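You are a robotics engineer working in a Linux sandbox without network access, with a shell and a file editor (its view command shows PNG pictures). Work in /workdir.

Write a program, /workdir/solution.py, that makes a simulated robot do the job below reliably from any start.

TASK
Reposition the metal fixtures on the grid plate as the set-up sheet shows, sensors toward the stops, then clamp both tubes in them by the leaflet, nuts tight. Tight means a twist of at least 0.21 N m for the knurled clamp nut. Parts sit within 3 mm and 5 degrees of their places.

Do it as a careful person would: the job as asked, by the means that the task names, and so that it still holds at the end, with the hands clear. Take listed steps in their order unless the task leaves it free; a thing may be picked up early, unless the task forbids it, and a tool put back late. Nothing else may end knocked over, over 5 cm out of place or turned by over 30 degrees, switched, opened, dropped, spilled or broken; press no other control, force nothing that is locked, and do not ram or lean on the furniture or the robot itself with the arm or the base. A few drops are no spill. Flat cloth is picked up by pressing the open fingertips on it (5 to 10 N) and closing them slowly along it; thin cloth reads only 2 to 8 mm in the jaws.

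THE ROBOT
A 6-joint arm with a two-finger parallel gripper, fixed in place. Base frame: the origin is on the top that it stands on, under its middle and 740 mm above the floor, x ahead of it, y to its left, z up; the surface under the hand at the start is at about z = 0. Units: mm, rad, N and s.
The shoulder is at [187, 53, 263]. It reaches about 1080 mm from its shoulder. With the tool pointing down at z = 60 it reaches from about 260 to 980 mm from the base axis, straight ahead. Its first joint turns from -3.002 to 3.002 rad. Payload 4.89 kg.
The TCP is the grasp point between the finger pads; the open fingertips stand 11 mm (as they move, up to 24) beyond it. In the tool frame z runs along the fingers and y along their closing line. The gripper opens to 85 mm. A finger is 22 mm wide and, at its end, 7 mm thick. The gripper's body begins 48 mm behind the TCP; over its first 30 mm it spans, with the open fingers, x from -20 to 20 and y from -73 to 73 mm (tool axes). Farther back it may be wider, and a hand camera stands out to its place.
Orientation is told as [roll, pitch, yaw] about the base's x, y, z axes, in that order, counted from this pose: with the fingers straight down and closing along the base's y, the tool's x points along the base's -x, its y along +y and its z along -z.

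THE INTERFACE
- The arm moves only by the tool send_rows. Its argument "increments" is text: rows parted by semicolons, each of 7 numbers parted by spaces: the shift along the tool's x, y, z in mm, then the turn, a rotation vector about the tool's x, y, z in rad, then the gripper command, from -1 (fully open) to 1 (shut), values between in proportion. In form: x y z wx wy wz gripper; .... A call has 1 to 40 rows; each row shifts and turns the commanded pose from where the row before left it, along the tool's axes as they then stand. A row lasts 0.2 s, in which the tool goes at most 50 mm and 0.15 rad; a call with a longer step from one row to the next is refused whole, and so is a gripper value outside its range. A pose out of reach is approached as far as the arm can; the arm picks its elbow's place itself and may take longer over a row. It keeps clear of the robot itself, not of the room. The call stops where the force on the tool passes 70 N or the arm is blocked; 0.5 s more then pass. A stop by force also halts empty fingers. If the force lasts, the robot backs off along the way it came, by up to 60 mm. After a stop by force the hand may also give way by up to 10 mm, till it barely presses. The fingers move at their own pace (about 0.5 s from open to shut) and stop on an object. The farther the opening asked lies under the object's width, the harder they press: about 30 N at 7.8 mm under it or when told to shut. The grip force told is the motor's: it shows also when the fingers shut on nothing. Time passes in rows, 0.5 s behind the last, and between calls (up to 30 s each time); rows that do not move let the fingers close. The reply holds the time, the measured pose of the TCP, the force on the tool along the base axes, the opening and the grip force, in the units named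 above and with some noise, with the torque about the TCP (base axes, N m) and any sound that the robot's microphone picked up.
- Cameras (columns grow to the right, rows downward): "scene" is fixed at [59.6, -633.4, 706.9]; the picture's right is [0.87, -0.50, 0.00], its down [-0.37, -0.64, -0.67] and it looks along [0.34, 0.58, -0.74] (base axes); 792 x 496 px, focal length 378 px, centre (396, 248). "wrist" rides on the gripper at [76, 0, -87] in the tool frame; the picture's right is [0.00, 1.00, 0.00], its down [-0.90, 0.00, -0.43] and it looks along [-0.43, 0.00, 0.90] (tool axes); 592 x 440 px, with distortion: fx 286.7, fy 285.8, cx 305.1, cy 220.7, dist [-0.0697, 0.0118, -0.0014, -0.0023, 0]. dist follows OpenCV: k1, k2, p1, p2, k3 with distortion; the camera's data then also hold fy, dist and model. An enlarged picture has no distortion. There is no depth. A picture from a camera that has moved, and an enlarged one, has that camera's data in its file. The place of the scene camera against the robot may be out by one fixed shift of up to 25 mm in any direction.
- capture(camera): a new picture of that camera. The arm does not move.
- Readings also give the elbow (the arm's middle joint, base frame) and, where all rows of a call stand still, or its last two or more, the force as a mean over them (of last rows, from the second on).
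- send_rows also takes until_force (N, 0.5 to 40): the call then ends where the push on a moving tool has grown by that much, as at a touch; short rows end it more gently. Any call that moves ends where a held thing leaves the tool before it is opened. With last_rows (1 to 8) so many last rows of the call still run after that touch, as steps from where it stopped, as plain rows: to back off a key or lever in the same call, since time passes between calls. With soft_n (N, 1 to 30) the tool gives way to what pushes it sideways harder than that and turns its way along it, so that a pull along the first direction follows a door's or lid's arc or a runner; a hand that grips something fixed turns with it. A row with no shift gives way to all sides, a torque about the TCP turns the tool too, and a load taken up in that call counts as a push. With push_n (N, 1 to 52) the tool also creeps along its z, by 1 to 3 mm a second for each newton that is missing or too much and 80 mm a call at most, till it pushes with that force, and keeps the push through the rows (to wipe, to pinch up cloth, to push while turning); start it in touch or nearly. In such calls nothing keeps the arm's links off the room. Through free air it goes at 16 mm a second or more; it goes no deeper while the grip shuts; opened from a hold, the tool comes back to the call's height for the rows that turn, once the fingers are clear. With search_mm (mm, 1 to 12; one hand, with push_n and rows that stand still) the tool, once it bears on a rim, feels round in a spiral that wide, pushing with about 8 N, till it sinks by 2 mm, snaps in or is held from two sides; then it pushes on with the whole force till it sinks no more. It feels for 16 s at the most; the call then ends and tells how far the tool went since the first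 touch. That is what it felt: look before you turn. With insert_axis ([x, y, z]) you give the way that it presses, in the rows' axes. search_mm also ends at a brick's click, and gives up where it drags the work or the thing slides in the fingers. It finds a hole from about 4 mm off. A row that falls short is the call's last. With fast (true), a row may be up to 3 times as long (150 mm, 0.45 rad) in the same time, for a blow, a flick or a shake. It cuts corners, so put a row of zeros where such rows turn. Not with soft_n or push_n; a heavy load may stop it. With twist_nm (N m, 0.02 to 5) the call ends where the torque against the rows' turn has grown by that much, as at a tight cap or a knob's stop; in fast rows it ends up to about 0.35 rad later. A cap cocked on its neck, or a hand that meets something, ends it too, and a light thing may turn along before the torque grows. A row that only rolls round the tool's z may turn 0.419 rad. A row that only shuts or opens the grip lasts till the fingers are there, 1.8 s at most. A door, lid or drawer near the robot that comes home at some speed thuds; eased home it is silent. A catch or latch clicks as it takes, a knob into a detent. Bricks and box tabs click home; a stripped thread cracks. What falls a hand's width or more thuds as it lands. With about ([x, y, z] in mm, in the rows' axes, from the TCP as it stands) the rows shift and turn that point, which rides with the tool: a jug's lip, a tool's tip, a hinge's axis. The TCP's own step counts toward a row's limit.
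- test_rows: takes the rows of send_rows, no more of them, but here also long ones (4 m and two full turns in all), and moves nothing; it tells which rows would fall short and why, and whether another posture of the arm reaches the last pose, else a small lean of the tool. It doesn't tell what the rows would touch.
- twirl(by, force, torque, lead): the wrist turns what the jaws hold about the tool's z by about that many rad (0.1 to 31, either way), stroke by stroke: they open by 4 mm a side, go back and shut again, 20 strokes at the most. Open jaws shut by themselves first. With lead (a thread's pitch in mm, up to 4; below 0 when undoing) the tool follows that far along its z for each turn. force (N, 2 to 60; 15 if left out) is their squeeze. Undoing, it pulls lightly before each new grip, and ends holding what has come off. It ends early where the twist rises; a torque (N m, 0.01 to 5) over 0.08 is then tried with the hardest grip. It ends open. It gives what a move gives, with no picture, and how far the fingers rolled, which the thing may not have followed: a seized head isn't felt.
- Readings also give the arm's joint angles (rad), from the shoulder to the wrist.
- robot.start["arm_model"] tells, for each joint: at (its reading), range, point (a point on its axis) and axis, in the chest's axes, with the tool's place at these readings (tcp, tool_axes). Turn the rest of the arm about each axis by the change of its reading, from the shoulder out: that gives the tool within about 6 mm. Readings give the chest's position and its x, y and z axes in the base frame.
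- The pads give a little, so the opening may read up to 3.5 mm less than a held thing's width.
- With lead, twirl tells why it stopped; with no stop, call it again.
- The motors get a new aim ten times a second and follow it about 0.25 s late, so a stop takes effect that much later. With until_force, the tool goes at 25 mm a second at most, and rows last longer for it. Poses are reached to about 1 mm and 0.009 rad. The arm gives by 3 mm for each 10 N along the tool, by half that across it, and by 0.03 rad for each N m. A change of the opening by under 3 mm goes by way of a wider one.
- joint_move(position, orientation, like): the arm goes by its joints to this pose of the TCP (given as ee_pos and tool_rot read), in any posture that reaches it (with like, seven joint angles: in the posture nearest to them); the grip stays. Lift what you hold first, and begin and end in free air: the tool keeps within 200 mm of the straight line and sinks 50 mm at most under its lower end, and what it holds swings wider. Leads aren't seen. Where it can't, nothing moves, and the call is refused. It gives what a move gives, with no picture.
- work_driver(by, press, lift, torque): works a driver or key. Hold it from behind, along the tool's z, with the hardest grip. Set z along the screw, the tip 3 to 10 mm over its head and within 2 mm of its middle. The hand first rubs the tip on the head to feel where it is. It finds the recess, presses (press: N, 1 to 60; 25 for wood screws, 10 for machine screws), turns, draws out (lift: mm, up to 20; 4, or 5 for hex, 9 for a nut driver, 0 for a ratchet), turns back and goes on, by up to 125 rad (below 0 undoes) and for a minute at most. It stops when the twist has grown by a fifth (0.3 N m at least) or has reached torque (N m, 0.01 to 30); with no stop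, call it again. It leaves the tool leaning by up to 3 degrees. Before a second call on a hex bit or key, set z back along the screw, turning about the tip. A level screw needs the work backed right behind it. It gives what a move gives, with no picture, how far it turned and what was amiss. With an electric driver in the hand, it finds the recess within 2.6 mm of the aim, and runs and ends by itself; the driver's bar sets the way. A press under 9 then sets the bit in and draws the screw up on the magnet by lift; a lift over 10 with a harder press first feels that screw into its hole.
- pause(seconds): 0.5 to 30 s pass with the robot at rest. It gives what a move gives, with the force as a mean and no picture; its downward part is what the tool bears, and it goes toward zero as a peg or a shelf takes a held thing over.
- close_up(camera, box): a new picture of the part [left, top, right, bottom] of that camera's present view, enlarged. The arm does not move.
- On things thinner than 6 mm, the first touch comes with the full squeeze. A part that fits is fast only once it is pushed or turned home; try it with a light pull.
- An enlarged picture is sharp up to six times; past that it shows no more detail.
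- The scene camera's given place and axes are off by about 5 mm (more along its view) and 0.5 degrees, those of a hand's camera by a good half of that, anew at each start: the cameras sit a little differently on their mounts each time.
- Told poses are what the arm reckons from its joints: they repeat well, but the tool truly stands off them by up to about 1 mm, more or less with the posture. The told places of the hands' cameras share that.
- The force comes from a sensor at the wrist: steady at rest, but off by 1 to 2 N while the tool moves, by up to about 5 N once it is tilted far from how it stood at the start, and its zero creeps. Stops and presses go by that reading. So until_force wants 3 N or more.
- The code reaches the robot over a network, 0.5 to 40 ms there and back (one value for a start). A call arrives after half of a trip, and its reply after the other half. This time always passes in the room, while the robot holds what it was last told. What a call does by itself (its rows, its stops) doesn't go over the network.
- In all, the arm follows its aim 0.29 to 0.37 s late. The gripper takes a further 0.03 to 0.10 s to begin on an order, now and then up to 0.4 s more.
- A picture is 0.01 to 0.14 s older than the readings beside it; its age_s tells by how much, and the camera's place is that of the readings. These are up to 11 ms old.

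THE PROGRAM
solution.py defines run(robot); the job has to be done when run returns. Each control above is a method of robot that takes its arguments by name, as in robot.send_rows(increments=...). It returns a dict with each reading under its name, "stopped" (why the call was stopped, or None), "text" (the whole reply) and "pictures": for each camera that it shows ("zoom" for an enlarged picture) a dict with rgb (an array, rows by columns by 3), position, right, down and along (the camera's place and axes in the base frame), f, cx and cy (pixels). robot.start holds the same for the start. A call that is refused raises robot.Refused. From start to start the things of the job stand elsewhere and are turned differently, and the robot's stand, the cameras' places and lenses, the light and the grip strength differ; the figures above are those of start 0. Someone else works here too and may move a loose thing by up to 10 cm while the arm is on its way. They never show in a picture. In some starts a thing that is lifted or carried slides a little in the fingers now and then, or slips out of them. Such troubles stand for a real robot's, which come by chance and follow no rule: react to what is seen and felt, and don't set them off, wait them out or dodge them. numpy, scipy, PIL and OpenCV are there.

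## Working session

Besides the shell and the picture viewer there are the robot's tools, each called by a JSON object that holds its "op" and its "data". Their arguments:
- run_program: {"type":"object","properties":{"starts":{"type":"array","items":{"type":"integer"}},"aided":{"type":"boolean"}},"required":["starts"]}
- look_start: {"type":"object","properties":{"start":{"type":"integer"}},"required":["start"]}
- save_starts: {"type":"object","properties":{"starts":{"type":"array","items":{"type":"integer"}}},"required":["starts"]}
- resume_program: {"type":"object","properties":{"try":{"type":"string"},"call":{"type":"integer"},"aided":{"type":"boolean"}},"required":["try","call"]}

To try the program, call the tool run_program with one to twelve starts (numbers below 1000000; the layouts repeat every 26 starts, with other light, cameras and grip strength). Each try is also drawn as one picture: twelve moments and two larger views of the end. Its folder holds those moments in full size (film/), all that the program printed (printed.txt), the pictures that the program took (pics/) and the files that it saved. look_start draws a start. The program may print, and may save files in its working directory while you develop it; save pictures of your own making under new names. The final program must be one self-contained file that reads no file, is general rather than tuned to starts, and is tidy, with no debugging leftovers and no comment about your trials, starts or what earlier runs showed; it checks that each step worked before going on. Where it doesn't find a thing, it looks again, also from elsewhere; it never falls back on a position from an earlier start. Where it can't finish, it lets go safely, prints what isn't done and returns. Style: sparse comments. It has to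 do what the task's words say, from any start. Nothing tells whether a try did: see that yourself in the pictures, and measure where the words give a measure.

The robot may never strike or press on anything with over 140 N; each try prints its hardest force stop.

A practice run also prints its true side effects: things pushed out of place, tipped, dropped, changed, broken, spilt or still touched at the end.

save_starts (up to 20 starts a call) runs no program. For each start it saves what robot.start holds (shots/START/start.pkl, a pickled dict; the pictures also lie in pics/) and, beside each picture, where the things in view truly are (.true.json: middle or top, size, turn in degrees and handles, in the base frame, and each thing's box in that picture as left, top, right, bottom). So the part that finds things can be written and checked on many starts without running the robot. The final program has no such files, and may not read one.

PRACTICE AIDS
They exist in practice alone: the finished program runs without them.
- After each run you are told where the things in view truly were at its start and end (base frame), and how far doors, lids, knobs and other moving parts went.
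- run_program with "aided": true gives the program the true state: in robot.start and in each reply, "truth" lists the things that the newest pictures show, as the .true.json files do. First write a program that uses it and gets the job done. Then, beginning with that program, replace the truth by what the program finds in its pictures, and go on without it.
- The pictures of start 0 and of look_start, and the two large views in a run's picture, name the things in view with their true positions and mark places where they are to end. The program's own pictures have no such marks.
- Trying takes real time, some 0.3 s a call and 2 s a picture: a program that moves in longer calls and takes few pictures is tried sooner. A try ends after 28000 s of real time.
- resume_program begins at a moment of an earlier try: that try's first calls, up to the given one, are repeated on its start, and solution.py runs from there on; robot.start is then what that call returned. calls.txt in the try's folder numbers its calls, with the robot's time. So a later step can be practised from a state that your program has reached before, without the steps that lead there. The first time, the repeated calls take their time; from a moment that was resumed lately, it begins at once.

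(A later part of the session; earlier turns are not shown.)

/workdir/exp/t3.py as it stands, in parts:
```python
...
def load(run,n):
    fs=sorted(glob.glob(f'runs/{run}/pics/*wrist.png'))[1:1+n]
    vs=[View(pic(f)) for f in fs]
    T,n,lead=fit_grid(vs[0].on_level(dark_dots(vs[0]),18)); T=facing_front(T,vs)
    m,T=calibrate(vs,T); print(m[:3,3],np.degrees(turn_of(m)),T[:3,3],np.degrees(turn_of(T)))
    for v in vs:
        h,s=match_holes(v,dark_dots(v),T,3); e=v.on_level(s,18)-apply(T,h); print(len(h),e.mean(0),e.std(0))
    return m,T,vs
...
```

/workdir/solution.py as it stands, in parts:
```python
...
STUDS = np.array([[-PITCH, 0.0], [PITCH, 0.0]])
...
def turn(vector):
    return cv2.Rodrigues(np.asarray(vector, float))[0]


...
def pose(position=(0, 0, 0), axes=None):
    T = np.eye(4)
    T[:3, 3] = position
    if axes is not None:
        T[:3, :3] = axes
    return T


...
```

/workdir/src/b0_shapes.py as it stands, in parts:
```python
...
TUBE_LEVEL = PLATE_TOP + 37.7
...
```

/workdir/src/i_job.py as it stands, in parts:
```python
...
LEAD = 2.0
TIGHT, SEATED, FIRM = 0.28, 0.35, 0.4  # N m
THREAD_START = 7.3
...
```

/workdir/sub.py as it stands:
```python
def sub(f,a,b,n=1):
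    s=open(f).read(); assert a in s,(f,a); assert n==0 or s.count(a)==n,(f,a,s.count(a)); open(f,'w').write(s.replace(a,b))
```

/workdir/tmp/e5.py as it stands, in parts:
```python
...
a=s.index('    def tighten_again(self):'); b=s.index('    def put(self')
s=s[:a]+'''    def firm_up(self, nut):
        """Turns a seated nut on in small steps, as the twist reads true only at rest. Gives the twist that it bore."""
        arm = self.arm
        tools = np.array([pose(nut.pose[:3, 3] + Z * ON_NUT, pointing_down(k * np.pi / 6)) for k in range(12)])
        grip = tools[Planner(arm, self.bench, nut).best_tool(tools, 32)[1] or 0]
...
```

{"op": "resume_program", "data": {"try": "034_start85", "call": 620, "aided": true}}

```text
start 85: the program ran to its end; ended at 1480 s after 143 calls; force stops 0; side effects: none; picture: runs/035_start85/film.png
truly, at the start (base frame, mm): vee fixture middle [275.0, -270.0, 30.0], turned -180.0 degrees; vee fixture middle [275.0, -630.0, 30.0], turned -180.0 degrees; vee fixture middle [456.0, -306.0, 10.0], turned 27.0 degrees; vee fixture middle [355.0, -630.0, 30.0], turned -180.0 degrees; end stop middle [395.0, -270.0, 43.0], turned -180.0 degrees; end stop middle [395.0, -630.0, 43.0], turned -180.0 degrees; sensor post middle [428.0, -191.0, 38.0], turned 113.0 degrees; sensor post middle [323.0, -768.0, 38.0], turned 27.0 degrees; cut tube middle [315.0, -77.0, 31.0], turned 0.0 degrees; cut tube middle [321.0, -128.0, 31.0], turned 0.0 degrees; clamp strap middle [70.0, -580.0, 10.0], turned 27.0 degrees; thick washer middle [258.0, -807.0, 4.0], turned 88.0 degrees; clamp strap middle [334.0, -914.0, 10.0], turned -30.0 degrees; thick washer middle [213.0, -806.0, 4.0], turned 162.0 degrees; knurled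 clamp nut middle [211.0, -743.0, 10.0], turned -55.0 degrees; knurled clamp nut middle [77.0, -806.0, 10.0], turned -61.0 degrees
truly, at the end (base frame, mm): vee fixture middle [255.0, -370.0, 30.0], turned -90.0 degrees; vee fixture middle [255.0, -530.0, 29.0], turned -90.0 degrees; vee fixture middle [335.0, -370.0, 30.0], turned 90.0 degrees; vee fixture middle [335.0, -530.0, 29.0], turned 90.0 degrees; end stop middle [335.0, -330.0, 43.0], turned -90.0 degrees; end stop middle [255.0, -330.0, 43.0], turned -90.0 degrees; sensor post middle [255.0, -565.0, 43.0], turned -90.0 degrees; sensor post middle [335.0, -565.0, 43.0], turned -90.0 degrees; cut tube middle [255.0, -440.0, 55.0], turned -90.0 degrees; cut tube middle [335.0, -441.0, 55.0], turned -90.0 degrees; clamp strap middle [295.0, -409.0, 70.0], turned 89.0 degrees; clamp strap middle [295.0, -489.0, 70.0], turned 87.0 degrees; knurled clamp nut middle [295.0, -410.0, 98.0], turned -153.0 degrees; knurled clamp nut middle [295.0, -490.0, 97.0], turned 159.0 degrees; leaflet middle [551.0, -686.0, 133.0], turned -88.0 degrees; set-up sheet middle [580.0, -200.0, 133.0], turned -89.0 degrees
('lower' 0 'zeros' 0.02 0.0 0.01 0.02 0.03 'shut' 0.04 20.3 170) 0.18 0.25 (0.15 170) 0.16 0.17 (0.15 169) 0.12 0.04 (0.04 169) 0.24 0.36 (0.29 168) 0.24 0.23 (0.25 167) 0.22 0.19 (0.16 167)
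('lower' 0 'zeros' 0.0 -0.01 -0.01 -0.01 -0.01 'shut' 0.17 19.9 -151) 0.25 0.22 (0.1 -151) 0.2 0.15 (0.11 -151) 0.07 0.03 (0.29 -151) 0.38 0.35 (0.29 -152) 0.3 0.27 (0.22 -153) 0.21 0.18 (0.16 -153)
('lower' 3 'zeros' 0.0 0.01 0.0 0.01 -0.01 'shut' 0.13 20.2 167) 0.2 0.3 (0.23 166) 0.22 0.24 (0.19 165) 0.13 0.12 (0.06 165) 0.05 0.16 (0.27 165) 0.32 0.27 (0.26 163) 0.25 0.25 (0.21 163)
('lower' -5 'zeros' 0.0 0.0 0.0 -0.01 -0.01 'shut' -0.01 20.1 163) 0.29 0.27 (0.22 162) 0.24 0.23 (0.22 161) 0.17 0.15 (0.1 161) 0.12 0.06 (-0.05 161) 0.23 0.36 (0.35 160) 0.23 0.26 (0.28 159)
```

```bash
cd /workdir && grep -n "^LAYOUT" -B2 -A12 src/b0_shapes.py; grep -n "def distance" -A14 src/*.py; grep -n '"strap"' src/*.py | cut -c1-170; cat sub.py
```

```text
209-
210-# The places on the set-up sheet, in the leaflet's order, and how far each part slides down to its seat.
211:LAYOUT = {
212-    "vee": [pose((x, y, PLATE_TOP)) for y in (-40, 40) for x in (-80, 80)],
213-    "stop": [pose((-120, y, PLATE_TOP)) for y in (40, -40)],
214-    "sensor": [pose((120, y, PLATE_TOP), turn(Z * np.pi)) for y in (40, -40)],
215-    "tube": [pose((-9.5, y, TUBE_LEVEL)) for y in (40, -40)],
216-    "strap": [pose((x, y, TUBE_LEVEL + 12.5)) for x, y in STUDS],
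217-    "washer": [pose((x, y, TUBE_LEVEL + 28.5)) for x, y in STUDS],
218-    "nut": [pose((x, y, TUBE_LEVEL + 32.5)) for x, y in STUDS],
219-}
220-ENTRY = {"vee": PIN, "stop": PIN, "sensor": PIN, "tube": 37.0, "strap": 41.0, "washer": 29.0, "nut": 21.0}
221-
222-
223-class Thing:
src/e_find.py:244:def distance(kind, first, second):
src/e_find.py-245-    """How far the ends of a thing lie apart in two poses, its symmetry taken into account."""
src/e_find.py-246-    shape = SHAPES[kind]
src/e_find.py-247-    marks = np.array([ROUND[kind], -ROUND[kind]]) if kind in ROUND else np.vstack([np.eye(3), -np.eye(3)])
src/e_find.py-248-    marks = shape.middle + marks * shape.radius
src/e_find.py-249-    return min(norm(apply(first @ s, marks) - apply(second, marks)).max() for s in shape.symmetry)
src/e_find.py-250-
src/e_find.py-251-
src/e_find.py-252-def showing(views, spot, count):
src/e_find.py-253-    """The views that show a spot best."""
src/e_find.py-254-    def rating(view):
src/e_find.py-255-        pixel = view.project(spot)
src/e_find.py-256-        room = min(pixel.min(), (view.size - pixel).min()) / view.scale(spot)
src/e_find.py-257-        return -1 if hidden(spot[None], view.eye, view.hand)[0] else min(room + 20, 90) * min(view.scale(spot), 1.5)
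src/e_find.py-258-    return sorted((v for v in views if rating(v) > 0), key=rating, reverse=True)[:count]
src/a_dev.py:21:    if not len(arm.load) or len(path) < 4 or INJECT["rng"].random() >= INJECT["rate"] * {"vee": 0.15, "stop": 0.2, "sensor": 0.2, "washer": 0.8, "nut": 0.
src/b0_shapes.py:180:        "strap": Shape([block(11, 62, (0, 12))] + [prism(11, [(54 * s, 0), (56 * s, -8), (62 * s, -8), (62 * s, 0)])
src/b0_shapes.py:199:COUNT = {"vee": 4, "stop": 2, "sensor": 2, "tube": 2, "strap": 2, "washer": 2, "nut": 2}
src/b0_shapes.py:201:THREADED = ("strap", "washer", "nut")
src/b0_shapes.py:216:    "strap": [pose((x, y, TUBE_LEVEL + 12.5)) for x, y in STUDS],
src/b0_shapes.py:220:ENTRY = {"vee": PIN, "stop": PIN, "sensor": PIN, "tube": 37.0, "strap": 41.0, "washer": 29.0, "nut": 21.0}
src/e_find.py:4:USUAL_AGREEMENT = {"vee": 0.75, "stop": 0.6, "sensor": 0.68, "tube": 0.52, "strap": 0.8, "washer": 0.78, "nut": 0.85,
src/e_find.py:38:        elif kind == "strap":
src/g_plan.py:11:    "strap": [(axis, width, (0, y, 6), (11, 4, 0, -2.5), abs(y) / 40)
src/g_plan.py:16:STEEPEST = {"tube": 0.4, "strap": 0.4, "washer": 0.1, "nut": 0.03}
src/h_look.py:6:SEARCH_ORDER = ("rack", "stop", "sensor", "nut", "vee", "strap", "tube", "washer")
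src/i_job.py:44:            if tube and ("strap", 0) not in self.done:
def sub(f,a,b,n=1):
    s=open(f).read(); assert a in s,(f,a); assert n==0 or s.count(a)==n,(f,a,s.count(a)); open(f,'w').write(s.replace(a,b))
```

```bash
cd /workdir && python3 - <<'E'
from sub import sub
sub('src/b0_shapes.py','''    "strap": [pose((x, y, TUBE_LEVEL + 12.5)) for x, y in STUDS],''','''    "strap": [pose((x, y, TUBE_LEVEL + 12.5), turn(Z * 0.013)) for x, y in STUDS],  # its nut drags it square''')
sub('src/i_job.py','TIGHT, SEATED, FIRM = 0.28, 0.35, 0.4','TIGHT, SEATED, FIRM = 0.24, 0.35, 0.4')
E
./build final && cp solution.py tmp/final_v3.py && diff tmp/final_v2.py solution.py; awk 'length>120' solution.py | wc -l
```

```text
1888 solution.py
363c363
<     "strap": [pose((x, y, TUBE_LEVEL + 12.5)) for x, y in STUDS],
---
>     "strap": [pose((x, y, TUBE_LEVEL + 12.5), turn(Z * 0.013)) for x, y in STUDS],  # its nut drags it square
1560c1560
< TIGHT, SEATED, FIRM = 0.28, 0.35, 0.4  # N m
---
> TIGHT, SEATED, FIRM = 0.24, 0.35, 0.4  # N m
0
```

{"op": "run_program", "data": {"starts": [111,115,117,121,123,125,127,131,135,142,144,156]}}

```text
start 111: the program ran to its end; ended at 1079 s after 429 calls; force stops 0; side effects: none; picture: runs/036_start111/film.png
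truly, at the start (base frame, mm): vee fixture middle [275.0, -270.0, 30.0], turned -180.0 degrees; vee fixture middle [275.0, -630.0, 30.0], turned -180.0 degrees; vee fixture middle [456.0, -306.0, 10.0], turned 27.0 degrees; vee fixture middle [355.0, -630.0, 30.0], turned -180.0 degrees; end stop middle [395.0, -270.0, 43.0], turned -180.0 degrees; end stop middle [395.0, -630.0, 43.0], turned -180.0 degrees; sensor post middle [428.0, -191.0, 38.0], turned 113.0 degrees; sensor post middle [323.0, -768.0, 38.0], turned 27.0 degrees; cut tube middle [315.0, -77.0, 31.0], turned 0.0 degrees; cut tube middle [321.0, -128.0, 31.0], turned 0.0 degrees; clamp strap middle [70.0, -580.0, 10.0], turned 27.0 degrees; thick washer middle [258.0, -807.0, 4.0], turned 88.0 degrees; clamp strap middle [334.0, -914.0, 10.0], turned -30.0 degrees; thick washer middle [213.0, -806.0, 4.0], turned 162.0 degrees; knurled clamp nut middle [211.0, -743.0, 10.0], turned -55.0 degrees; knurled clamp nut middle [77.0, -806.0, 10.0], turned -61.0 degrees
truly, at the end (base frame, mm): vee fixture middle [255.0, -370.0, 29.0], turned -90.0 degrees; vee fixture middle [255.0, -530.0, 29.0], turned -90.0 degrees; vee fixture middle [335.0, -370.0, 29.0], turned 90.0 degrees; vee fixture middle [335.0, -530.0, 30.0], turned 90.0 degrees; end stop middle [335.0, -330.0, 43.0], turned -90.0 degrees; end stop middle [255.0, -330.0, 43.0], turned -90.0 degrees; sensor post middle [255.0, -565.0, 43.0], turned -90.0 degrees; sensor post middle [335.0, -565.0, 43.0], turned -90.0 degrees; cut tube middle [255.0, -442.0, 55.0], turned -90.0 degrees; cut tube middle [335.0, -441.0, 55.0], turned -90.0 degrees; clamp strap middle [296.0, -410.0, 70.0], turned 90.0 degrees; clamp strap middle [296.0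, -490.0, 70.0], turned 91.0 degrees; thick washer middle [296.0, -490.0, 84.0], turned 177.0 degrees; knurled clamp nut middle [295.0, -410.0, 97.0], turned 165.0 degrees; knurled clamp nut middle [295.0, -490.0, 98.0], turned -148.0 degrees; leaflet middle [551.0, -686.0, 133.0], turned -88.0 degrees
The nuts bear 0.47 and 0.45 N m.

start 115: the program ran to its end; ended at 1042 s after 404 calls; force stops 0; side effects: none; picture: runs/036_start115/film.png
truly, at the start (base frame, mm): vee fixture middle [385.0, 4.0, 30.0], turned -135.0 degrees; vee fixture middle [640.0, -251.0, 30.0], turned -135.0 degrees; vee fixture middle [442.0, 60.0, 30.0], turned -135.0 degrees; vee fixture middle [696.0, -194.0, 30.0], turned -135.0 degrees; end stop middle [470.0, 88.0, 43.0], turned -135.0 degrees; end stop middle [725.0, -166.0, 43.0], turned -135.0 degrees; sensor post middle [312.0, -192.0, 38.0], turned -78.0 degrees; sensor post middle [773.0, -336.0, 38.0], turned 61.0 degrees; cut tube middle [277.0, 168.0, 31.0], turned 45.0 degrees; cut tube middle [317.0, 136.0, 31.0], turned 45.0 degrees; clamp strap middle [856.0, -444.0, 10.0], turned -3.0 degrees; thick washer middle [807.0, -192.0, 4.0], turned -144.0 degrees; clamp strap middle [579.0, -512.0, 10.0], turned 114.0 degrees; thick washer middle [591.0, -379.0, 4.0], turned 177.0 degrees; knurled clamp nut middle [495.0, -394.0, 10.0], turned 60.0 degrees; knurled clamp nut middle [685.0, -444.0, 10.0], turned -162.0 degrees
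truly, at the end (base frame, mm): vee fixture middle [442.0, -81.0, 30.0], turned -45.0 degrees; vee fixture middle [555.0, -194.0, 29.0], turned -45.0 degrees; vee fixture middle [499.0, -25.0, 30.0], turned 135.0 degrees; vee fixture middle [612.0, -138.0, 30.0], turned 135.0 degrees; end stop middle [470.0, 4.0, 43.0], turned -45.0 degrees; end stop middle [413.0, -53.0, 43.0], turned -45.0 degrees; sensor post middle [580.0, -219.0, 43.0], turned -44.0 degrees; sensor post middle [636.0, -163.0, 43.0], turned -45.0 degrees; cut tube middle [492.0, -131.0, 55.0], turned -45.0 degrees; cut tube middle [548.0, -74.0, 55.0], turned -45.0 degrees; clamp strap middle [554.0, -138.0, 70.0], turned 135.0 degrees; thick washer middle [555.0, -137.0, 84.0], turned -144.0 degrees; clamp strap middle [498.0, -81.0, 70.0], turned 135.0 degrees; knurled clamp nut middle [499.0, -81.0, 98.0], turned -44.0 degrees; knurled clamp nut middle [555.0, -138.0, 98.0], turned 87.0 degrees; leaflet middle [879.0, -65.0, 133.0], turned -43.0 degrees
nut: the grip missed
The nuts bear 0.43 and 0.44 N m.

start 117: the program ran to its end; ended at 1042 s after 414 calls; force stops 0; side effects: none; picture: runs/036_start117/film.png
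truly, at the start (base frame, mm): vee fixture middle [385.0, 4.0, 30.0], turned -135.0 degrees; vee fixture middle [640.0, -251.0, 30.0], turned -135.0 degrees; vee fixture middle [442.0, 60.0, 30.0], turned -135.0 degrees; vee fixture middle [696.0, -194.0, 30.0], turned -135.0 degrees; end stop middle [470.0, 88.0, 43.0], turned -135.0 degrees; end stop middle [725.0, -166.0, 43.0], turned -135.0 degrees; sensor post middle [316.0, -195.0, 38.0], turned 173.0 degrees; sensor post middle [455.0, -305.0, 38.0], turned -155.0 degrees; cut tube middle [277.0, 168.0, 31.0], turned 45.0 degrees; cut tube middle [317.0, 136.0, 31.0], turned 45.0 degrees; clamp strap middle [796.0, -258.0, 10.0], turned -42.0 degrees; thick washer middle [714.0, -490.0, 4.0], turned 33.0 degrees; clamp strap middle [824.0, -421.0, 10.0], turned -131.0 degrees; thick washer middle [716.0, -309.0, 4.0], turned -43.0 degrees; knurled clamp nut middle [521.0, -375.0, 10.0], turned 44.0 degrees; knurled clamp nut middle [651.0, -476.0, 10.0], turned -93.0 degrees
truly, at the end (base frame, mm): vee fixture middle [442.0, -81.0, 30.0], turned -45.0 degrees; vee fixture middle [555.0, -195.0, 29.0], turned -45.0 degrees; vee fixture middle [498.0, -25.0, 30.0], turned 135.0 degrees; vee fixture middle [612.0, -138.0, 29.0], turned 135.0 degrees; end stop middle [470.0, 3.0, 43.0], turned -45.0 degrees; end stop middle [414.0, -53.0, 43.0], turned -45.0 degrees; sensor post middle [580.0, -219.0, 43.0], turned -45.0 degrees; sensor post middle [636.0, -163.0, 43.0], turned -45.0 degrees; cut tube middle [493.0, -132.0, 55.0], turned -45.0 degrees; cut tube middle [549.0, -76.0, 55.0], turned -45.0 degrees; clamp strap middle [499.0, -82.0, 70.0], turned -45.0 degrees; thick washer middle [556.0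, -138.0, 84.0], turned 47.0 degrees; clamp strap middle [555.0, -137.0, 70.0], turned -45.0 degrees; thick washer middle [499.0, -81.0, 84.0], turned -54.0 degrees; knurled clamp nut middle [499.0, -81.0, 98.0], turned -80.0 degrees; knurled clamp nut middle [555.0, -138.0, 98.0], turned 162.0 degrees
sensor: it is not seen where it should be
sensor: it slipped out
The nuts bear 0.46 and 0.49 N m.

start 121: the program ran to its end; ended at 1120 s after 453 calls; force stops 0; side effects: none; picture: runs/036_start121/film.png
truly, at the start (base frame, mm): vee fixture middle [421.0, -32.0, 30.0], turned -135.0 degrees; vee fixture middle [675.0, -286.0, 30.0], turned -135.0 degrees; vee fixture middle [477.0, 25.0, 30.0], turned -135.0 degrees; vee fixture middle [732.0, -230.0, 30.0], turned -135.0 degrees; end stop middle [506.0, 53.0, 43.0], turned -135.0 degrees; end stop middle [760.0, -202.0, 43.0], turned -135.0 degrees; sensor post middle [405.0, 77.0, 17.0], turned -77.0 degrees; sensor post middle [769.0, -348.0, 38.0], turned 81.0 degrees; cut tube middle [313.0, 133.0, 31.0], turned 45.0 degrees; cut tube middle [353.0, 101.0, 31.0], turned 45.0 degrees; clamp strap middle [758.0, -140.0, 10.0], turned -133.0 degrees; thick washer middle [723.0, -451.0, 4.0], turned 30.0 degrees; clamp strap middle [883.0, -437.0, 10.0], turned 128.0 degrees; thick washer middle [551.0, -443.0, 4.0], turned 118.0 degrees; knurled clamp nut middle [599.0, -493.0, 10.0], turned 138.0 degrees; knurled clamp nut middle [749.0, -564.0, 10.0], turned -72.0 degrees
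truly, at the end (base frame, mm): vee fixture middle [477.0, -117.0, 30.0], turned -45.0 degrees; vee fixture middle [591.0, -230.0, 30.0], turned -45.0 degrees; vee fixture middle [534.0, -60.0, 30.0], turned 135.0 degrees; vee fixture middle [647.0, -173.0, 30.0], turned 135.0 degrees; end stop middle [505.0, -32.0, 43.0], turned -45.0 degrees; end stop middle [449.0, -89.0, 43.0], turned -45.0 degrees; sensor post middle [615.0, -255.0, 43.0], turned -45.0 degrees; sensor post middle [672.0, -198.0, 43.0], turned -45.0 degrees; cut tube middle [527.0, -166.0, 55.0], turned -45.0 degrees; cut tube middle [583.0, -110.0, 55.0], turned -45.0 degrees; clamp strap middle [534.0, -117.0, 70.0], turned -45.0 degrees; thick washer middle [591.0, -173.0, 84.0], turned 44.0 degrees; clamp strap middle [590.0, -174.0, 70.0], turned -45.0 degrees; thick washer middle [534.0, -117.0, 84.0], turned 147.0 degrees; knurled clamp nut middle [534.0, -117.0, 98.0], turned 55.0 degrees; knurled clamp nut middle [590.0, -173.0, 98.0], turned -169.0 degrees
strap: the grip missed
The nuts bear 0.44 and 0.40 N m.

start 123: the program ran to its end; ended at 1294 s after 571 calls; force stops 0; side effects: none; picture: runs/036_start123/film.png
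truly, at the start (base frame, mm): vee fixture middle [275.0, -270.0, 30.0], turned -180.0 degrees; vee fixture middle [275.0, -630.0, 30.0], turned -180.0 degrees; vee fixture middle [355.0, -270.0, 30.0], turned -180.0 degrees; vee fixture middle [355.0, -630.0, 30.0], turned -180.0 degrees; end stop middle [395.0, -270.0, 43.0], turned -180.0 degrees; end stop middle [461.0, -529.0, 10.0], turned 0.0 degrees; sensor post middle [127.0, -518.0, 19.0], turned 169.0 degrees; sensor post middle [47.0, -573.0, 38.0], turned -56.0 degrees; cut tube middle [320.0, 15.0, 16.0], turned -73.0 degrees; cut tube middle [321.0, -128.0, 31.0], turned 0.0 degrees; clamp strap middle [121.0, -853.0, 10.0], turned -49.0 degrees; thick washer middle [250.0, -699.0, 4.0], turned -122.0 degrees; clamp strap middle [379.0, -865.0, 10.0], turned 149.0 degrees; thick washer middle [352.0, -764.0, 4.0], turned 119.0 degrees; knurled clamp nut middle [149.0, -763.0, 10.0], turned -68.0 degrees; knurled clamp nut middle [271.0, -785.0, 10.0], turned -53.0 degrees
truly, at the end (base frame, mm): vee fixture middle [255.0, -370.0, 29.0], turned -90.0 degrees; vee fixture middle [255.0, -530.0, 29.0], turned -90.0 degrees; vee fixture middle [335.0, -370.0, 29.0], turned 90.0 degrees; vee fixture middle [335.0, -530.0, 29.0], turned -90.0 degrees; end stop middle [335.0, -330.0, 43.0], turned -90.0 degrees; end stop middle [255.0, -330.0, 43.0], turned 90.0 degrees; sensor post middle [255.0, -565.0, 43.0], turned -90.0 degrees; sensor post middle [335.0, -565.0, 43.0], turned -90.0 degrees; cut tube middle [255.0, -440.0, 55.0], turned -90.0 degrees; cut tube middle [335.0, -442.0, 55.0], turned -90.0 degrees; clamp strap middle [295.0, -490.0, 70.0], turned 90.0 degrees; thick washer middle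 [295.0, -410.0, 84.0], turned -154.0 degrees; clamp strap middle [295.0, -409.0, 70.0], turned 89.0 degrees; knurled clamp nut middle [295.0, -490.0, 98.0], turned -173.0 degrees; knurled clamp nut middle [295.0, -410.0, 97.0], turned 165.0 degrees
stop: it slipped out
sensor: it slipped out
sensor: it is not seen where it should be
The nuts bear 0.43 and 0.40 N m.

start 125: the program ran to its end; ended at 919 s after 376 calls; force stops 0; side effects: none; picture: runs/036_start125/film.png
truly, at the start (base frame, mm): vee fixture middle [275.0, -270.0, 30.0], turned 180.0 degrees; vee fixture middle [275.0, -630.0, 30.0], turned 180.0 degrees; vee fixture middle [355.0, -270.0, 30.0], turned 180.0 degrees; vee fixture middle [355.0, -630.0, 30.0], turned 180.0 degrees; end stop middle [395.0, -270.0, 43.0], turned 180.0 degrees; end stop middle [395.0, -630.0, 43.0], turned 180.0 degrees; sensor post middle [75.0, -592.0, 38.0], turned 28.0 degrees; sensor post middle [111.0, -508.0, 38.0], turned 40.0 degrees; cut tube middle [315.0, -77.0, 31.0], turned 0.0 degrees; cut tube middle [321.0, -128.0, 31.0], turned 0.0 degrees; clamp strap middle [318.0, -868.0, 10.0], turned 0.0 degrees; thick washer middle [157.0, -843.0, 4.0], turned -2.0 degrees; clamp strap middle [389.0, -901.0, 10.0], turned 0.0 degrees; thick washer middle [150.0, -711.0, 4.0], turned -61.0 degrees; knurled clamp nut middle [312.0, -723.0, 10.0], turned -54.0 degrees; knurled clamp nut middle [223.0, -882.0, 10.0], turned 149.0 degrees
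truly, at the end (base frame, mm): vee fixture middle [255.0, -370.0, 30.0], turned -90.0 degrees; vee fixture middle [255.0, -530.0, 30.0], turned -90.0 degrees; vee fixture middle [335.0, -370.0, 30.0], turned 90.0 degrees; vee fixture middle [335.0, -530.0, 30.0], turned 90.0 degrees; end stop middle [335.0, -330.0, 43.0], turned -90.0 degrees; end stop middle [255.0, -330.0, 43.0], turned -90.0 degrees; sensor post middle [255.0, -565.0, 43.0], turned -90.0 degrees; sensor post middle [335.0, -565.0, 43.0], turned -90.0 degrees; cut tube middle [255.0, -441.0, 55.0], turned -90.0 degrees; cut tube middle [335.0, -440.0, 55.0], turned -90.0 degrees; clamp strap middle [294.0, -410.0, 70.0], turned 91.0 degrees; thick washer middle [295.0, -490.0, 84.0], turned 12.0 degrees; clamp strap middle [295.0, -489.0, 70.0], turned 91.0 degrees; knurled clamp nut middle [295.0, -410.0, 98.0], turned -161.0 degrees; knurled clamp nut middle [295.0, -490.0, 98.0], turned 53.0 degrees; leaflet middle [575.0, -655.0, 133.0], turned -89.0 degrees
The nuts bear 0.51 and 0.44 N m.

start 127: the program ran to its end; ended at 1072 s after 445 calls; force stops 0; side effects: none; picture: runs/036_start127/film.png
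truly, at the start (base frame, mm): vee fixture middle [385.0, 4.0, 30.0], turned -135.0 degrees; vee fixture middle [640.0, -251.0, 30.0], turned -135.0 degrees; vee fixture middle [442.0, 60.0, 30.0], turned -135.0 degrees; vee fixture middle [697.0, -194.0, 30.0], turned -135.0 degrees; end stop middle [470.0, 88.0, 43.0], turned -135.0 degrees; end stop middle [725.0, -166.0, 43.0], turned -135.0 degrees; sensor post middle [469.0, -267.0, 38.0], turned -177.0 degrees; sensor post middle [706.0, -540.0, 38.0], turned -110.0 degrees; cut tube middle [277.0, 168.0, 31.0], turned 45.0 degrees; cut tube middle [317.0, 136.0, 31.0], turned 45.0 degrees; clamp strap middle [759.0, -272.0, 10.0], turned -42.0 degrees; thick washer middle [469.0, -368.0, 4.0], turned -41.0 degrees; clamp strap middle [866.0, -309.0, 10.0], turned 18.0 degrees; thick washer middle [402.0, -317.0, 4.0], turned 95.0 degrees; knurled clamp nut middle [485.0, -510.0, 10.0], turned 164.0 degrees; knurled clamp nut middle [648.0, -428.0, 10.0], turned -103.0 degrees
truly, at the end (base frame, mm): vee fixture middle [442.0, -81.0, 30.0], turned -45.0 degrees; vee fixture middle [555.0, -194.0, 29.0], turned -45.0 degrees; vee fixture middle [499.0, -25.0, 30.0], turned 135.0 degrees; vee fixture middle [612.0, -138.0, 29.0], turned 135.0 degrees; end stop middle [470.0, 3.0, 43.0], turned -45.0 degrees; end stop middle [414.0, -53.0, 43.0], turned -45.0 degrees; sensor post middle [636.0, -162.0, 43.0], turned -45.0 degrees; sensor post middle [580.0, -219.0, 43.0], turned -45.0 degrees; cut tube middle [492.0, -131.0, 55.0], turned -45.0 degrees; cut tube middle [549.0, -75.0, 55.0], turned -45.0 degrees; clamp strap middle [498.0, -82.0, 70.0], turned -45.0 degrees; thick washer middle [555.0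, -137.0, 84.0], turned -30.0 degrees; clamp strap middle [554.0, -138.0, 70.0], turned 134.0 degrees; thick washer middle [498.0, -81.0, 84.0], turned 125.0 degrees; knurled clamp nut middle [555.0, -138.0, 97.0], turned 37.0 degrees; knurled clamp nut middle [499.0, -81.0, 98.0], turned 167.0 degrees
The nuts bear 0.41 and 0.38 N m.

start 131: the program ran to its end; ended at 1031 s after 433 calls; force stops 0; side effects: none; picture: runs/036_start131/film.png
truly, at the start (base frame, mm): vee fixture middle [385.0, 4.0, 30.0], turned -135.0 degrees; vee fixture middle [640.0, -251.0, 30.0], turned -135.0 degrees; vee fixture middle [442.0, 60.0, 30.0], turned -135.0 degrees; vee fixture middle [696.0, -194.0, 30.0], turned -135.0 degrees; end stop middle [541.0, 111.0, 10.0], turned 45.0 degrees; end stop middle [708.0, -54.0, 10.0], turned 43.0 degrees; sensor post middle [394.0, -232.0, 38.0], turned 147.0 degrees; sensor post middle [589.0, -420.0, 38.0], turned 128.0 degrees; cut tube middle [277.0, 168.0, 31.0], turned 45.0 degrees; cut tube middle [317.0, 136.0, 31.0], turned 45.0 degrees; clamp strap middle [820.0, -304.0, 10.0], turned -99.0 degrees; thick washer middle [539.0, -373.0, 4.0], turned 114.0 degrees; clamp strap middle [485.0, -478.0, 10.0], turned 169.0 degrees; thick washer middle [729.0, -265.0, 4.0], turned 101.0 degrees; knurled clamp nut middle [678.0, -451.0, 10.0], turned 71.0 degrees; knurled clamp nut middle [732.0, -397.0, 10.0], turned 24.0 degrees
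truly, at the end (base frame, mm): vee fixture middle [442.0, -81.0, 29.0], turned -45.0 degrees; vee fixture middle [555.0, -194.0, 29.0], turned -45.0 degrees; vee fixture middle [499.0, -25.0, 29.0], turned -45.0 degrees; vee fixture middle [612.0, -138.0, 29.0], turned -45.0 degrees; end stop middle [470.0, 3.0, 43.0], turned 135.0 degrees; end stop middle [413.0, -53.0, 43.0], turned -45.0 degrees; sensor post middle [580.0, -219.0, 43.0], turned -45.0 degrees; sensor post middle [636.0, -162.0, 43.0], turned -45.0 degrees; cut tube middle [492.0, -131.0, 55.0], turned -45.0 degrees; cut tube middle [549.0, -75.0, 55.0], turned -45.0 degrees; clamp strap middle [498.0, -82.0, 70.0], turned -45.0 degrees; thick washer middle [555.0, -137.0, 84.0], turned 130.0 degrees; clamp strap middle [555.0, -139.0, 70.0], turned -44.0 degrees; knurled clamp nut middle [555.0, -138.0, 98.0], turned -44.0 degrees; knurled clamp nut middle [499.0, -81.0, 97.0], turned -123.0 degrees; leaflet middle [909.0, -71.0, 133.0], turned -47.0 degrees
The nuts bear 0.51 and 0.55 N m.

start 135: the program ran to its end; ended at 1044 s after 435 calls; force stops 0; side effects: none; picture: runs/036_start135/film.png
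truly, at the start (base frame, mm): vee fixture middle [275.0, -270.0, 30.0], turned -180.0 degrees; vee fixture middle [275.0, -630.0, 30.0], turned -180.0 degrees; vee fixture middle [439.0, -243.0, 25.0], turned 2.0 degrees; vee fixture middle [355.0, -630.0, 30.0], turned -180.0 degrees; end stop middle [395.0, -270.0, 43.0], turned -180.0 degrees; end stop middle [456.0, -619.0, 10.0], turned 97.0 degrees; sensor post middle [299.0, -194.0, 38.0], turned -95.0 degrees; sensor post middle [270.0, -810.0, 38.0], turned 104.0 degrees; cut tube middle [315.0, -77.0, 31.0], turned 0.0 degrees; cut tube middle [321.0, -128.0, 31.0], turned 0.0 degrees; clamp strap middle [385.0, -758.0, 10.0], turned -90.0 degrees; thick washer middle [203.0, -802.0, 4.0], turned 118.0 degrees; clamp strap middle [421.0, -916.0, 10.0], turned 28.0 degrees; thick washer middle [321.0, -715.0, 4.0], turned -117.0 degrees; knurled clamp nut middle [68.0, -627.0, 10.0], turned -80.0 degrees; knurled clamp nut middle [104.0, -703.0, 10.0], turned 154.0 degrees
truly, at the end (base frame, mm): vee fixture middle [255.0, -370.0, 30.0], turned -90.0 degrees; vee fixture middle [255.0, -530.0, 30.0], turned -90.0 degrees; vee fixture middle [335.0, -370.0, 30.0], turned -90.0 degrees; vee fixture middle [335.0, -530.0, 30.0], turned -90.0 degrees; end stop middle [335.0, -330.0, 43.0], turned -90.0 degrees; end stop middle [255.0, -330.0, 43.0], turned -90.0 degrees; sensor post middle [255.0, -565.0, 43.0], turned -90.0 degrees; sensor post middle [335.0, -565.0, 43.0], turned -90.0 degrees; cut tube middle [255.0, -440.0, 55.0], turned -90.0 degrees; cut tube middle [335.0, -440.0, 55.0], turned -90.0 degrees; clamp strap middle [296.0, -410.0, 70.0], turned -90.0 degrees; thick washer middle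 [296.0, -490.0, 84.0], turned 132.0 degrees; clamp strap middle [296.0, -490.0, 70.0], turned 90.0 degrees; knurled clamp nut middle [295.0, -410.0, 98.0], turned 176.0 degrees; knurled clamp nut middle [295.0, -490.0, 98.0], turned 54.0 degrees
The nuts bear 0.51 and 0.48 N m.

start 142: the program ran to its end; ended at 424 s after 205 calls; force stops 0; side effects: none; picture: runs/036_start142/film.png
truly, at the start (base frame, mm): vee fixture middle [275.0, -270.0, 30.0], turned -180.0 degrees; vee fixture middle [275.0, -630.0, 30.0], turned -180.0 degrees; vee fixture middle [355.0, -270.0, 30.0], turned -180.0 degrees; vee fixture middle [355.0, -630.0, 30.0], turned -180.0 degrees; end stop middle [461.0, -291.0, 10.0], turned -1.0 degrees; end stop middle [395.0, -630.0, 43.0], turned -180.0 degrees; sensor post middle [148.0, -318.0, 38.0], turned 3.0 degrees; sensor post middle [67.0, -441.0, 38.0], turned -55.0 degrees; cut tube middle [315.0, -77.0, 31.0], turned 0.0 degrees; cut tube middle [340.0, -181.0, 12.0], turned -166.0 degrees; clamp strap middle [320.0, -753.0, 10.0], turned 69.0 degrees; thick washer middle [131.0, -575.0, 4.0], turned -75.0 degrees; clamp strap middle [379.0, -859.0, 10.0], turned -145.0 degrees; thick washer middle [97.0, -712.0, 4.0], turned 79.0 degrees; knurled clamp nut middle [212.0, -740.0, 10.0], turned -32.0 degrees; knurled clamp nut middle [34.0, -720.0, 10.0], turned 36.0 degrees
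truly, at the end (base frame, mm): vee fixture middle [255.0, -370.0, 30.0], turned -90.0 degrees; vee fixture middle [255.0, -530.0, 30.0], turned -90.0 degrees; vee fixture middle [335.0, -370.0, 30.0], turned -90.0 degrees; vee fixture middle [335.0, -530.0, 30.0], turned 90.0 degrees; end stop middle [335.0, -330.0, 43.0], turned 90.0 degrees; end stop middle [255.0, -330.0, 43.0], turned -90.0 degrees; sensor post middle [86.0, -238.0, 19.0], turned 39.0 degrees; sensor post middle [335.0, -565.0, 43.0], turned -90.0 degrees; cut tube middle [315.0, -77.0, 31.0], turned 0.0 degrees; cut tube middle [340.0, -181.0, 12.0], turned -166.0 degrees; clamp strap middle [320.0, -753.0, 10.0], turned 69.0 degrees; thick washer middle [131.0, -575.0, 4.0], turned -75.0 degrees; clamp strap middle [379.0, -859.0, 10.0], turned -145.0 degrees; thick washer middle [97.0, -712.0, 4.0], turned 79.0 degrees; knurled clamp nut middle [212.0, -740.0, 10.0], turned -32.0 degrees; knurled clamp nut middle [34.0, -720.0, 10.0], turned 36.0 degrees
sensor: it is not seen where it should be
Stopped: a sensor is not found. Not done: sensor 2, tube 1, tube 2, strap 1, strap 2, washer 1, washer 2, nut 1, nut 2, the last tightening.

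start 144: the program ran to its end; ended at 1080 s after 426 calls; force stops 0; side effects: none; picture: runs/036_start144/film.png
truly, at the start (base frame, mm): vee fixture middle [205.0, -300.0, 30.0], turned -90.0 degrees; vee fixture middle [225.0, -680.0, 30.0], turned 180.0 degrees; vee fixture middle [305.0, -320.0, 30.0], turned 180.0 degrees; vee fixture middle [305.0, -680.0, 30.0], turned 180.0 degrees; end stop middle [345.0, -320.0, 43.0], turned 180.0 degrees; end stop middle [345.0, -680.0, 43.0], turned 180.0 degrees; sensor post middle [128.0, -512.0, 43.0], turned 110.0 degrees; sensor post middle [270.0, -916.0, 38.0], turned -108.0 degrees; cut tube middle [265.0, -127.0, 31.0], turned 0.0 degrees; cut tube middle [271.0, -178.0, 31.0], turned 0.0 degrees; clamp strap middle [297.0, -784.0, 10.0], turned 71.0 degrees; thick washer middle [70.0, -932.0, 4.0], turned 124.0 degrees; clamp strap middle [150.0, -784.0, 10.0], turned -92.0 degrees; thick washer middle [359.0, -881.0, 4.0], turned -134.0 degrees; knurled clamp nut middle [6.0, -777.0, 10.0], turned -28.0 degrees; knurled clamp nut middle [158.0, -920.0, 10.0], turned 149.0 degrees
truly, at the end (base frame, mm): vee fixture middle [205.0, -420.0, 30.0], turned -90.0 degrees; vee fixture middle [205.0, -580.0, 30.0], turned -90.0 degrees; vee fixture middle [285.0, -420.0, 30.0], turned 90.0 degrees; vee fixture middle [285.0, -580.0, 30.0], turned 90.0 degrees; end stop middle [285.0, -380.0, 43.0], turned -90.0 degrees; end stop middle [205.0, -380.0, 43.0], turned -90.0 degrees; sensor post middle [285.0, -615.0, 43.0], turned -90.0 degrees; sensor post middle [205.0, -615.0, 43.0], turned -90.0 degrees; cut tube middle [205.0, -491.0, 55.0], turned -90.0 degrees; cut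 tube middle [285.0, -491.0, 55.0], turned -90.0 degrees; clamp strap middle [245.0, -460.0, 70.0], turned 90.0 degrees; thick washer middle [246.0, -540.0, 84.0], turned -86.0 degrees; clamp strap middle [246.0, -540.0, 70.0], turned 90.0 degrees; knurled clamp nut middle [245.0, -460.0, 98.0], turned -141.0 degrees; knurled clamp nut middle [245.0, -540.0, 98.0], turned 157.0 degrees; leaflet middle [527.0, -685.0, 133.0], turned -89.0 degrees
The nuts bear 0.47 and 0.46 N m.

start 156: the program ran to its end; ended at 1006 s after 424 calls; force stops 0; side effects: none; picture: runs/036_start156/film.png
truly, at the start (base frame, mm): vee fixture middle [385.0, 4.0, 30.0], turned -135.0 degrees; vee fixture middle [640.0, -251.0, 30.0], turned -135.0 degrees; vee fixture middle [442.0, 60.0, 30.0], turned -135.0 degrees; vee fixture middle [696.0, -194.0, 30.0], turned -135.0 degrees; end stop middle [615.0, 41.0, 10.0], turned -17.0 degrees; end stop middle [725.0, -166.0, 43.0], turned -135.0 degrees; sensor post middle [301.0, -118.0, 38.0], turned 14.0 degrees; sensor post middle [701.0, -369.0, 38.0], turned -54.0 degrees; cut tube middle [277.0, 168.0, 31.0], turned 45.0 degrees; cut tube middle [317.0, 136.0, 31.0], turned 45.0 degrees; clamp strap middle [801.0, -260.0, 10.0], turned 114.0 degrees; thick washer middle [752.0, -403.0, 4.0], turned 40.0 degrees; clamp strap middle [917.0, -318.0, 10.0], turned 29.0 degrees; thick washer middle [596.0, -506.0, 4.0], turned -12.0 degrees; knurled clamp nut middle [505.0, -421.0, 10.0], turned -144.0 degrees; knurled clamp nut middle [463.0, -478.0, 10.0], turned -22.0 degrees
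truly, at the end (base frame, mm): vee fixture middle [442.0, -81.0, 29.0], turned -45.0 degrees; vee fixture middle [555.0, -195.0, 29.0], turned -45.0 degrees; vee fixture middle [499.0, -25.0, 29.0], turned -45.0 degrees; vee fixture middle [612.0, -138.0, 29.0], turned 135.0 degrees; end stop middle [470.0, 4.0, 43.0], turned 135.0 degrees; end stop middle [414.0, -53.0, 43.0], turned -45.0 degrees; sensor post middle [580.0, -219.0, 43.0], turned -45.0 degrees; sensor post middle [636.0, -163.0, 43.0], turned -45.0 degrees; cut tube middle [492.0, -132.0, 55.0], turned -45.0 degrees; cut tube middle [549.0, -75.0, 55.0], turned -45.0 degrees; clamp strap middle [499.0, -81.0, 70.0], turned 135.0 degrees; clamp strap middle [556.0, -137.0, 70.0], turned 135.0 degrees; thick washer middle [555.0, -138.0, 84.0], turned 17.0 degrees; knurled clamp nut middle [499.0, -81.0, 98.0], turned 129.0 degrees; knurled clamp nut middle [555.0, -138.0, 98.0], turned -114.0 degrees; leaflet middle [883.0, -72.0, 133.0], turned -45.0 degrees
The nuts bear 0.41 and 0.58 N m.
```

```bash
cd /workdir; cat src/h_look.py; ls runs/036_start142/pics/*.png | tail -24 | xargs -n1 basename | tr '\n' ' '; tail -32 runs/036_start142/calls.txt | tr '\n' ';'
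```

```text
# ---------------------------------------------------------------- looking round

SURVEY = [(-370, 50), (-190, 70), (0, 70), (200, 70), (400, 70), (400, -170), (200, -170), (0, -170), (-200, -170)]
WIDER_SURVEY = [(-400, -60), (-300, 120), (-100, 140), (100, 140), (300, 140), (480, 0), (480, -260), (300, -300),
                (300, -60), (100, -60), (100, -300), (-100, -300), (-100, -60)]
SEARCH_ORDER = ("rack", "stop", "sensor", "nut", "vee", "strap", "tube", "washer")


class Scout:
    """Takes the hand camera about and keeps the bench's record up to date."""

    def __init__(self, robot, arm):
        self.robot, self.arm = robot, arm
        self.eyes = Eyes(robot, arm)
        self.bench = None

    def look(self, target, distance, radius=None, toward=Z, unseen=UNSEEN, **wishes):
        """A list with the view of a target, or an empty one if no station can be reached."""
        obstacles = join(unseen, self.bench.boxes() if self.bench else ROBOT_FOOT)
        for T in itertools.islice(self.eyes.stations(target, distance, toward, obstacles, **wishes), 6):
            try:
                self.arm.travel(T, obstacles)
                return [self.eyes.take(target, radius)]
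            except NoPath:
                continue
            except Mishap:
                break
        return []

    def find_plate(self):
        views = [View(p) for p in self.robot.start["pictures"].values()]
        fits = [fit_grid(v.on_level(dark_dots(v), PLATE_TOP)) for v in views]
        for angle in (-0.6, 0.0, -1.2, 0.6, 1.2):
            if max(count for _, count, _ in fits) < 12:
                views = self.look(turn(Z * angle) @ X * 420, 480)
                fits += [fit_grid(v.on_level(dark_dots(v), PLATE_TOP)) for v in views]
        plate = max(fits, key=lambda fit: fit[1] + 3 * fit[2])[0]
        views = []
        for _ in range(3):
            if plate is None:
                break
            for roll, x, y in ((-2.2, -130, 50), (-0.7, 130, 50), (0.8, 130, -50), (2.3, -130, -50)):
                views += self.look(apply(plate, (x, y, PLATE_TOP)), 420, roll=roll)
            plate, _, lead = fit_grid(np.vstack([HOLES[:0]] + [v.on_level(dark_dots(v), PLATE_TOP) for v in views]))
            if lead >= 2:
                self.eyes.mount_error, plate = calibrate(views, plate)
                self.bench = Bench(facing_front(plate, views))
                self.eyes.grey = plate_colour(views, plate)
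                trace("plate", self.bench.plate[:3, 3], np.degrees(turn_of(self.bench.plate)), self.eyes.mount_error[:3, 3], self.eyes.grey)  # DEV
                for view in views:
                    view.grey = self.eyes.grey
                return views
        raise Failed("the grid plate is not found")

    def sweep(self, spots):
        return [view for x, y in spots for view in self.look(apply(self.bench.plate, (x, y, 10)), 470, 196)]

    def survey(self):
        views = self.find_plate() + self.sweep(SURVEY)
        bench = self.bench
        bench.things += find_cards(views, bench.plate)
        self.take_stock(views, SEARCH_ORDER, SURE)
        if any(map(bench.missing, SEARCH_ORDER)):
            self.take_stock(self.sweep(WIDER_SURVEY) + views, SEARCH_ORDER, LIKELY)

    def take_stock(self, views, kinds, least, gone=(), middle=None, half=680):
        """Adds the things that are missing from the record and that the views show."""
        bench = self.bench
        middle = bench.plate[:3, 3] if middle is None else middle
        for kind in filter(bench.missing, kinds):
            alike = [t for t in gone if t.kind == kind]
            for score, thing in bench.search(views, kind, middle, half, bench.missing(kind), alike):
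                trace("found", kind, score, apply(inverse(bench.plate), thing.middle), thing.pose[2, :3])  # DEV
                if score > least:
                    thing.steady = settle_down(thing)
                    bench.things.append(thing)

    def strike_off_moved(self, views):
        """Takes the loose things off the record that the views don't bear out, and gives them."""
        bench, moved = self.bench, []
        for thing in bench.of_kind(*COUNT):
            others = bench.boxes(thing)
            top = thing.middle[None] + Z * 3
            clear = [v for v in views if v.inside(v.project(top), 30)[0] and not hidden(top, v.eye, others)[0]]
            clear = showing(clear, thing.middle, 3)
            if len(clear) > 1 and not thing.installed:
                seen = refine(clear, thing.kind, thing.pose, others)
                if agreement(clear, thing.kind, seen, others) < LIKELY:
                    moved.append(thing)
        bench.things = [t for t in bench.things if t not in moved]
        trace("moved", [(t.kind, t.middle) for t in moved])  # DEV
        return moved

    def find_again(self, kind, lost=None):
        """Searches for a missing thing, first about where it was last, and for what it has pushed aside."""
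        def wanted():
            return [k for k in SEARCH_ORDER if self.bench.missing(k) and k in [kind] + [t.kind for t in gone]]

        views, gone = [], [lost] * bool(lost)
        if lost:
            near = lost.middle * (1, 1, 0) + Z * 20
            for _ in range(3):
                views += self.look(near, 380, 160, unseen=UNSEEN_PARTS, apart=[v.eye for v in views])
            gone += self.strike_off_moved(views)
            self.take_stock(views, wanted(), SURE, gone, near, 170)
        for spots, least in ((SURVEY, SURE), (WIDER_SURVEY, LIKELY)):
            if wanted():
                views += self.sweep(spots)
                gone += self.strike_off_moved(views)
                self.take_stock(views, wanted(), least, gone)

    def measure(self, thing, views, loose):
        others = self.bench.boxes(thing)
        T = refine(views, thing.kind, thing.pose, others, loose=loose)
        if thing.kind == "tube" and agreement(views, "tube", T, others) < SURE:
            T = slide_to_ends(views, T, others, loose)
        score = agreement(views, thing.kind, T, others)
        trace("measure", thing.kind, [v.n for v in views], score, apply(T, thing.shape.middle) - thing.middle, np.degrees(turn_of(T @ inverse(thing.pose))))  # DEV
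        note(views, thing.kind, thing.pose, T, others)  # DEV
        if score < LIKELY:
            self.bench.refuted.append(Thing(thing.kind, thing.pose))
            raise Mishap("it is not seen where it should be")
        thing.pose = T

    def inspect(self, thing, views):
        """Measures a thing from two sides."""
        screens = apply(thing.pose, thing.shape.points[::8]) + Z * 3, self.bench.boxes(thing)
        for _ in range(2 - len(views)):
            views = views + self.look(thing.middle, 190 + 1.2 * thing.shape.radius, thing.shape.radius + 15,
                                      unseen=join(), apart=[v.eye for v in views], screens=screens)
        self.measure(thing, views, RESTING)
        thing.steady = settle_down(thing)


184_zoom.png 186_zoom.png 189_zoom.png 191_zoom.png 193_zoom.png 195_zoom.png 197_zoom.png 199_zoom.png 201_zoom.png 204_zoom.png 206_zoom.png 209_zoom.png 211_zoom.png 213_zoom.png 215_zoom.png 217_zoom.png 219_zoom.png 221_zoom.png 223_zoom.png 226_zoom.png 228_zoom.png 230_zoom.png 233_zoom.png 238_wrist.png 174 325.5 s close_up;175 327.8 s send_rows;176 327.8 s close_up;177 360.2 s send_rows;178 360.3 s close_up;179 362.6 s send_rows;180 362.6 s close_up;181 365.1 s send_rows;182 365.1 s close_up;183 367.4 s send_rows;184 367.4 s close_up;185 370.3 s send_rows;186 370.4 s close_up;187 372.8 s send_rows;188 372.9 s close_up;189 375.7 s send_rows;190 375.8 s close_up;191 378.1 s send_rows;192 378.1 s close_up;193 380.6 s send_rows;194 380.6 s close_up;195 382.9 s send_rows;196 382.9 s close_up;197 385.4 s send_rows;198 385.4 s close_up;199 387.8 s send_rows;200 390.5 s send_rows;201 390.5 s close_up;202 421.3 s send_rows;203 422.3 s send_rows;204 424.4 s send_rows;205 424.5 s capture;
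```

```bash
cd /workdir && python3 - <<'E'
import glob,json
import numpy as np
from PIL import Image, ImageDraw
fs=sorted(glob.glob('runs/036_start142/pics/*.png'))[-31:]
P=np.array([86,-238,19.])
ims=[]
for f in fs:
    d=json.load(open(f[:-4]+'.json'))
    if not ims and f==fs[0]: print(d)
    c=d.get('camera',d) if isinstance(d.get('camera'),dict) else d
    r=P-np.array(c['position']); z=r@np.array(c['along'])
    F=c.get('f') or c.get('fx')
    u=c['cx']+F*(r@np.array(c['right']))/z; v=c['cy']+F*(r@np.array(c['down']))/z
    im=Image.open(f).convert('RGB')
    if -40<u<im.width+40 and -40<v<im.height+40:
        print(f[-13:],round(u),round(v),im.size, round(F/z,2))
        dr=ImageDraw.Draw(im); R=55*F/z; dr.ellipse((u-R,v-R,u+R,v+R),outline=(255,0,255)); im.thumbnail((400,300)); ImageDraw.Draw(im).text((4,4),f[-13:],fill=(255,255,0)); ims.append(im)
W=Image.new('RGB',(1200,300*((len(ims)+2)//3)))
for i,im in enumerate(ims): W.paste(im,((i%3)*400,(i//3)*300))
W.save('tmp/a.png')
E
```

```text
{'position': [180.0, -330.3, 195.0], 'right': [0.004, 1.0, -0.0018], 'down': [0.9009, -0.0029, 0.4341], 'along': [0.4341, -0.0033, -0.9009], 'f': 420.1, 'cx': 308.8, 'cy': 174.2, 'age_s': 0.027}
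/177_zoom.png 594 -3 (592, 444) 3.35
/182_zoom.png 441 203 (592, 444) 1.33
/184_zoom.png 418 203 (592, 444) 1.21
/186_zoom.png 366 329 (592, 444) 1.14
/189_zoom.png 621 26 (592, 444) 1.23
/191_zoom.png 605 80 (592, 444) 1.2
/204_zoom.png 517 308 (592, 444) 1.05
/206_zoom.png 316 182 (592, 444) 1.13
/209_zoom.png 72 37 (592, 444) 1.23
/228_zoom.png 581 429 (592, 444) 0.98
/230_zoom.png 516 463 (592, 444) 0.95
/233_zoom.png 439 35 (592, 444) 1.23
```

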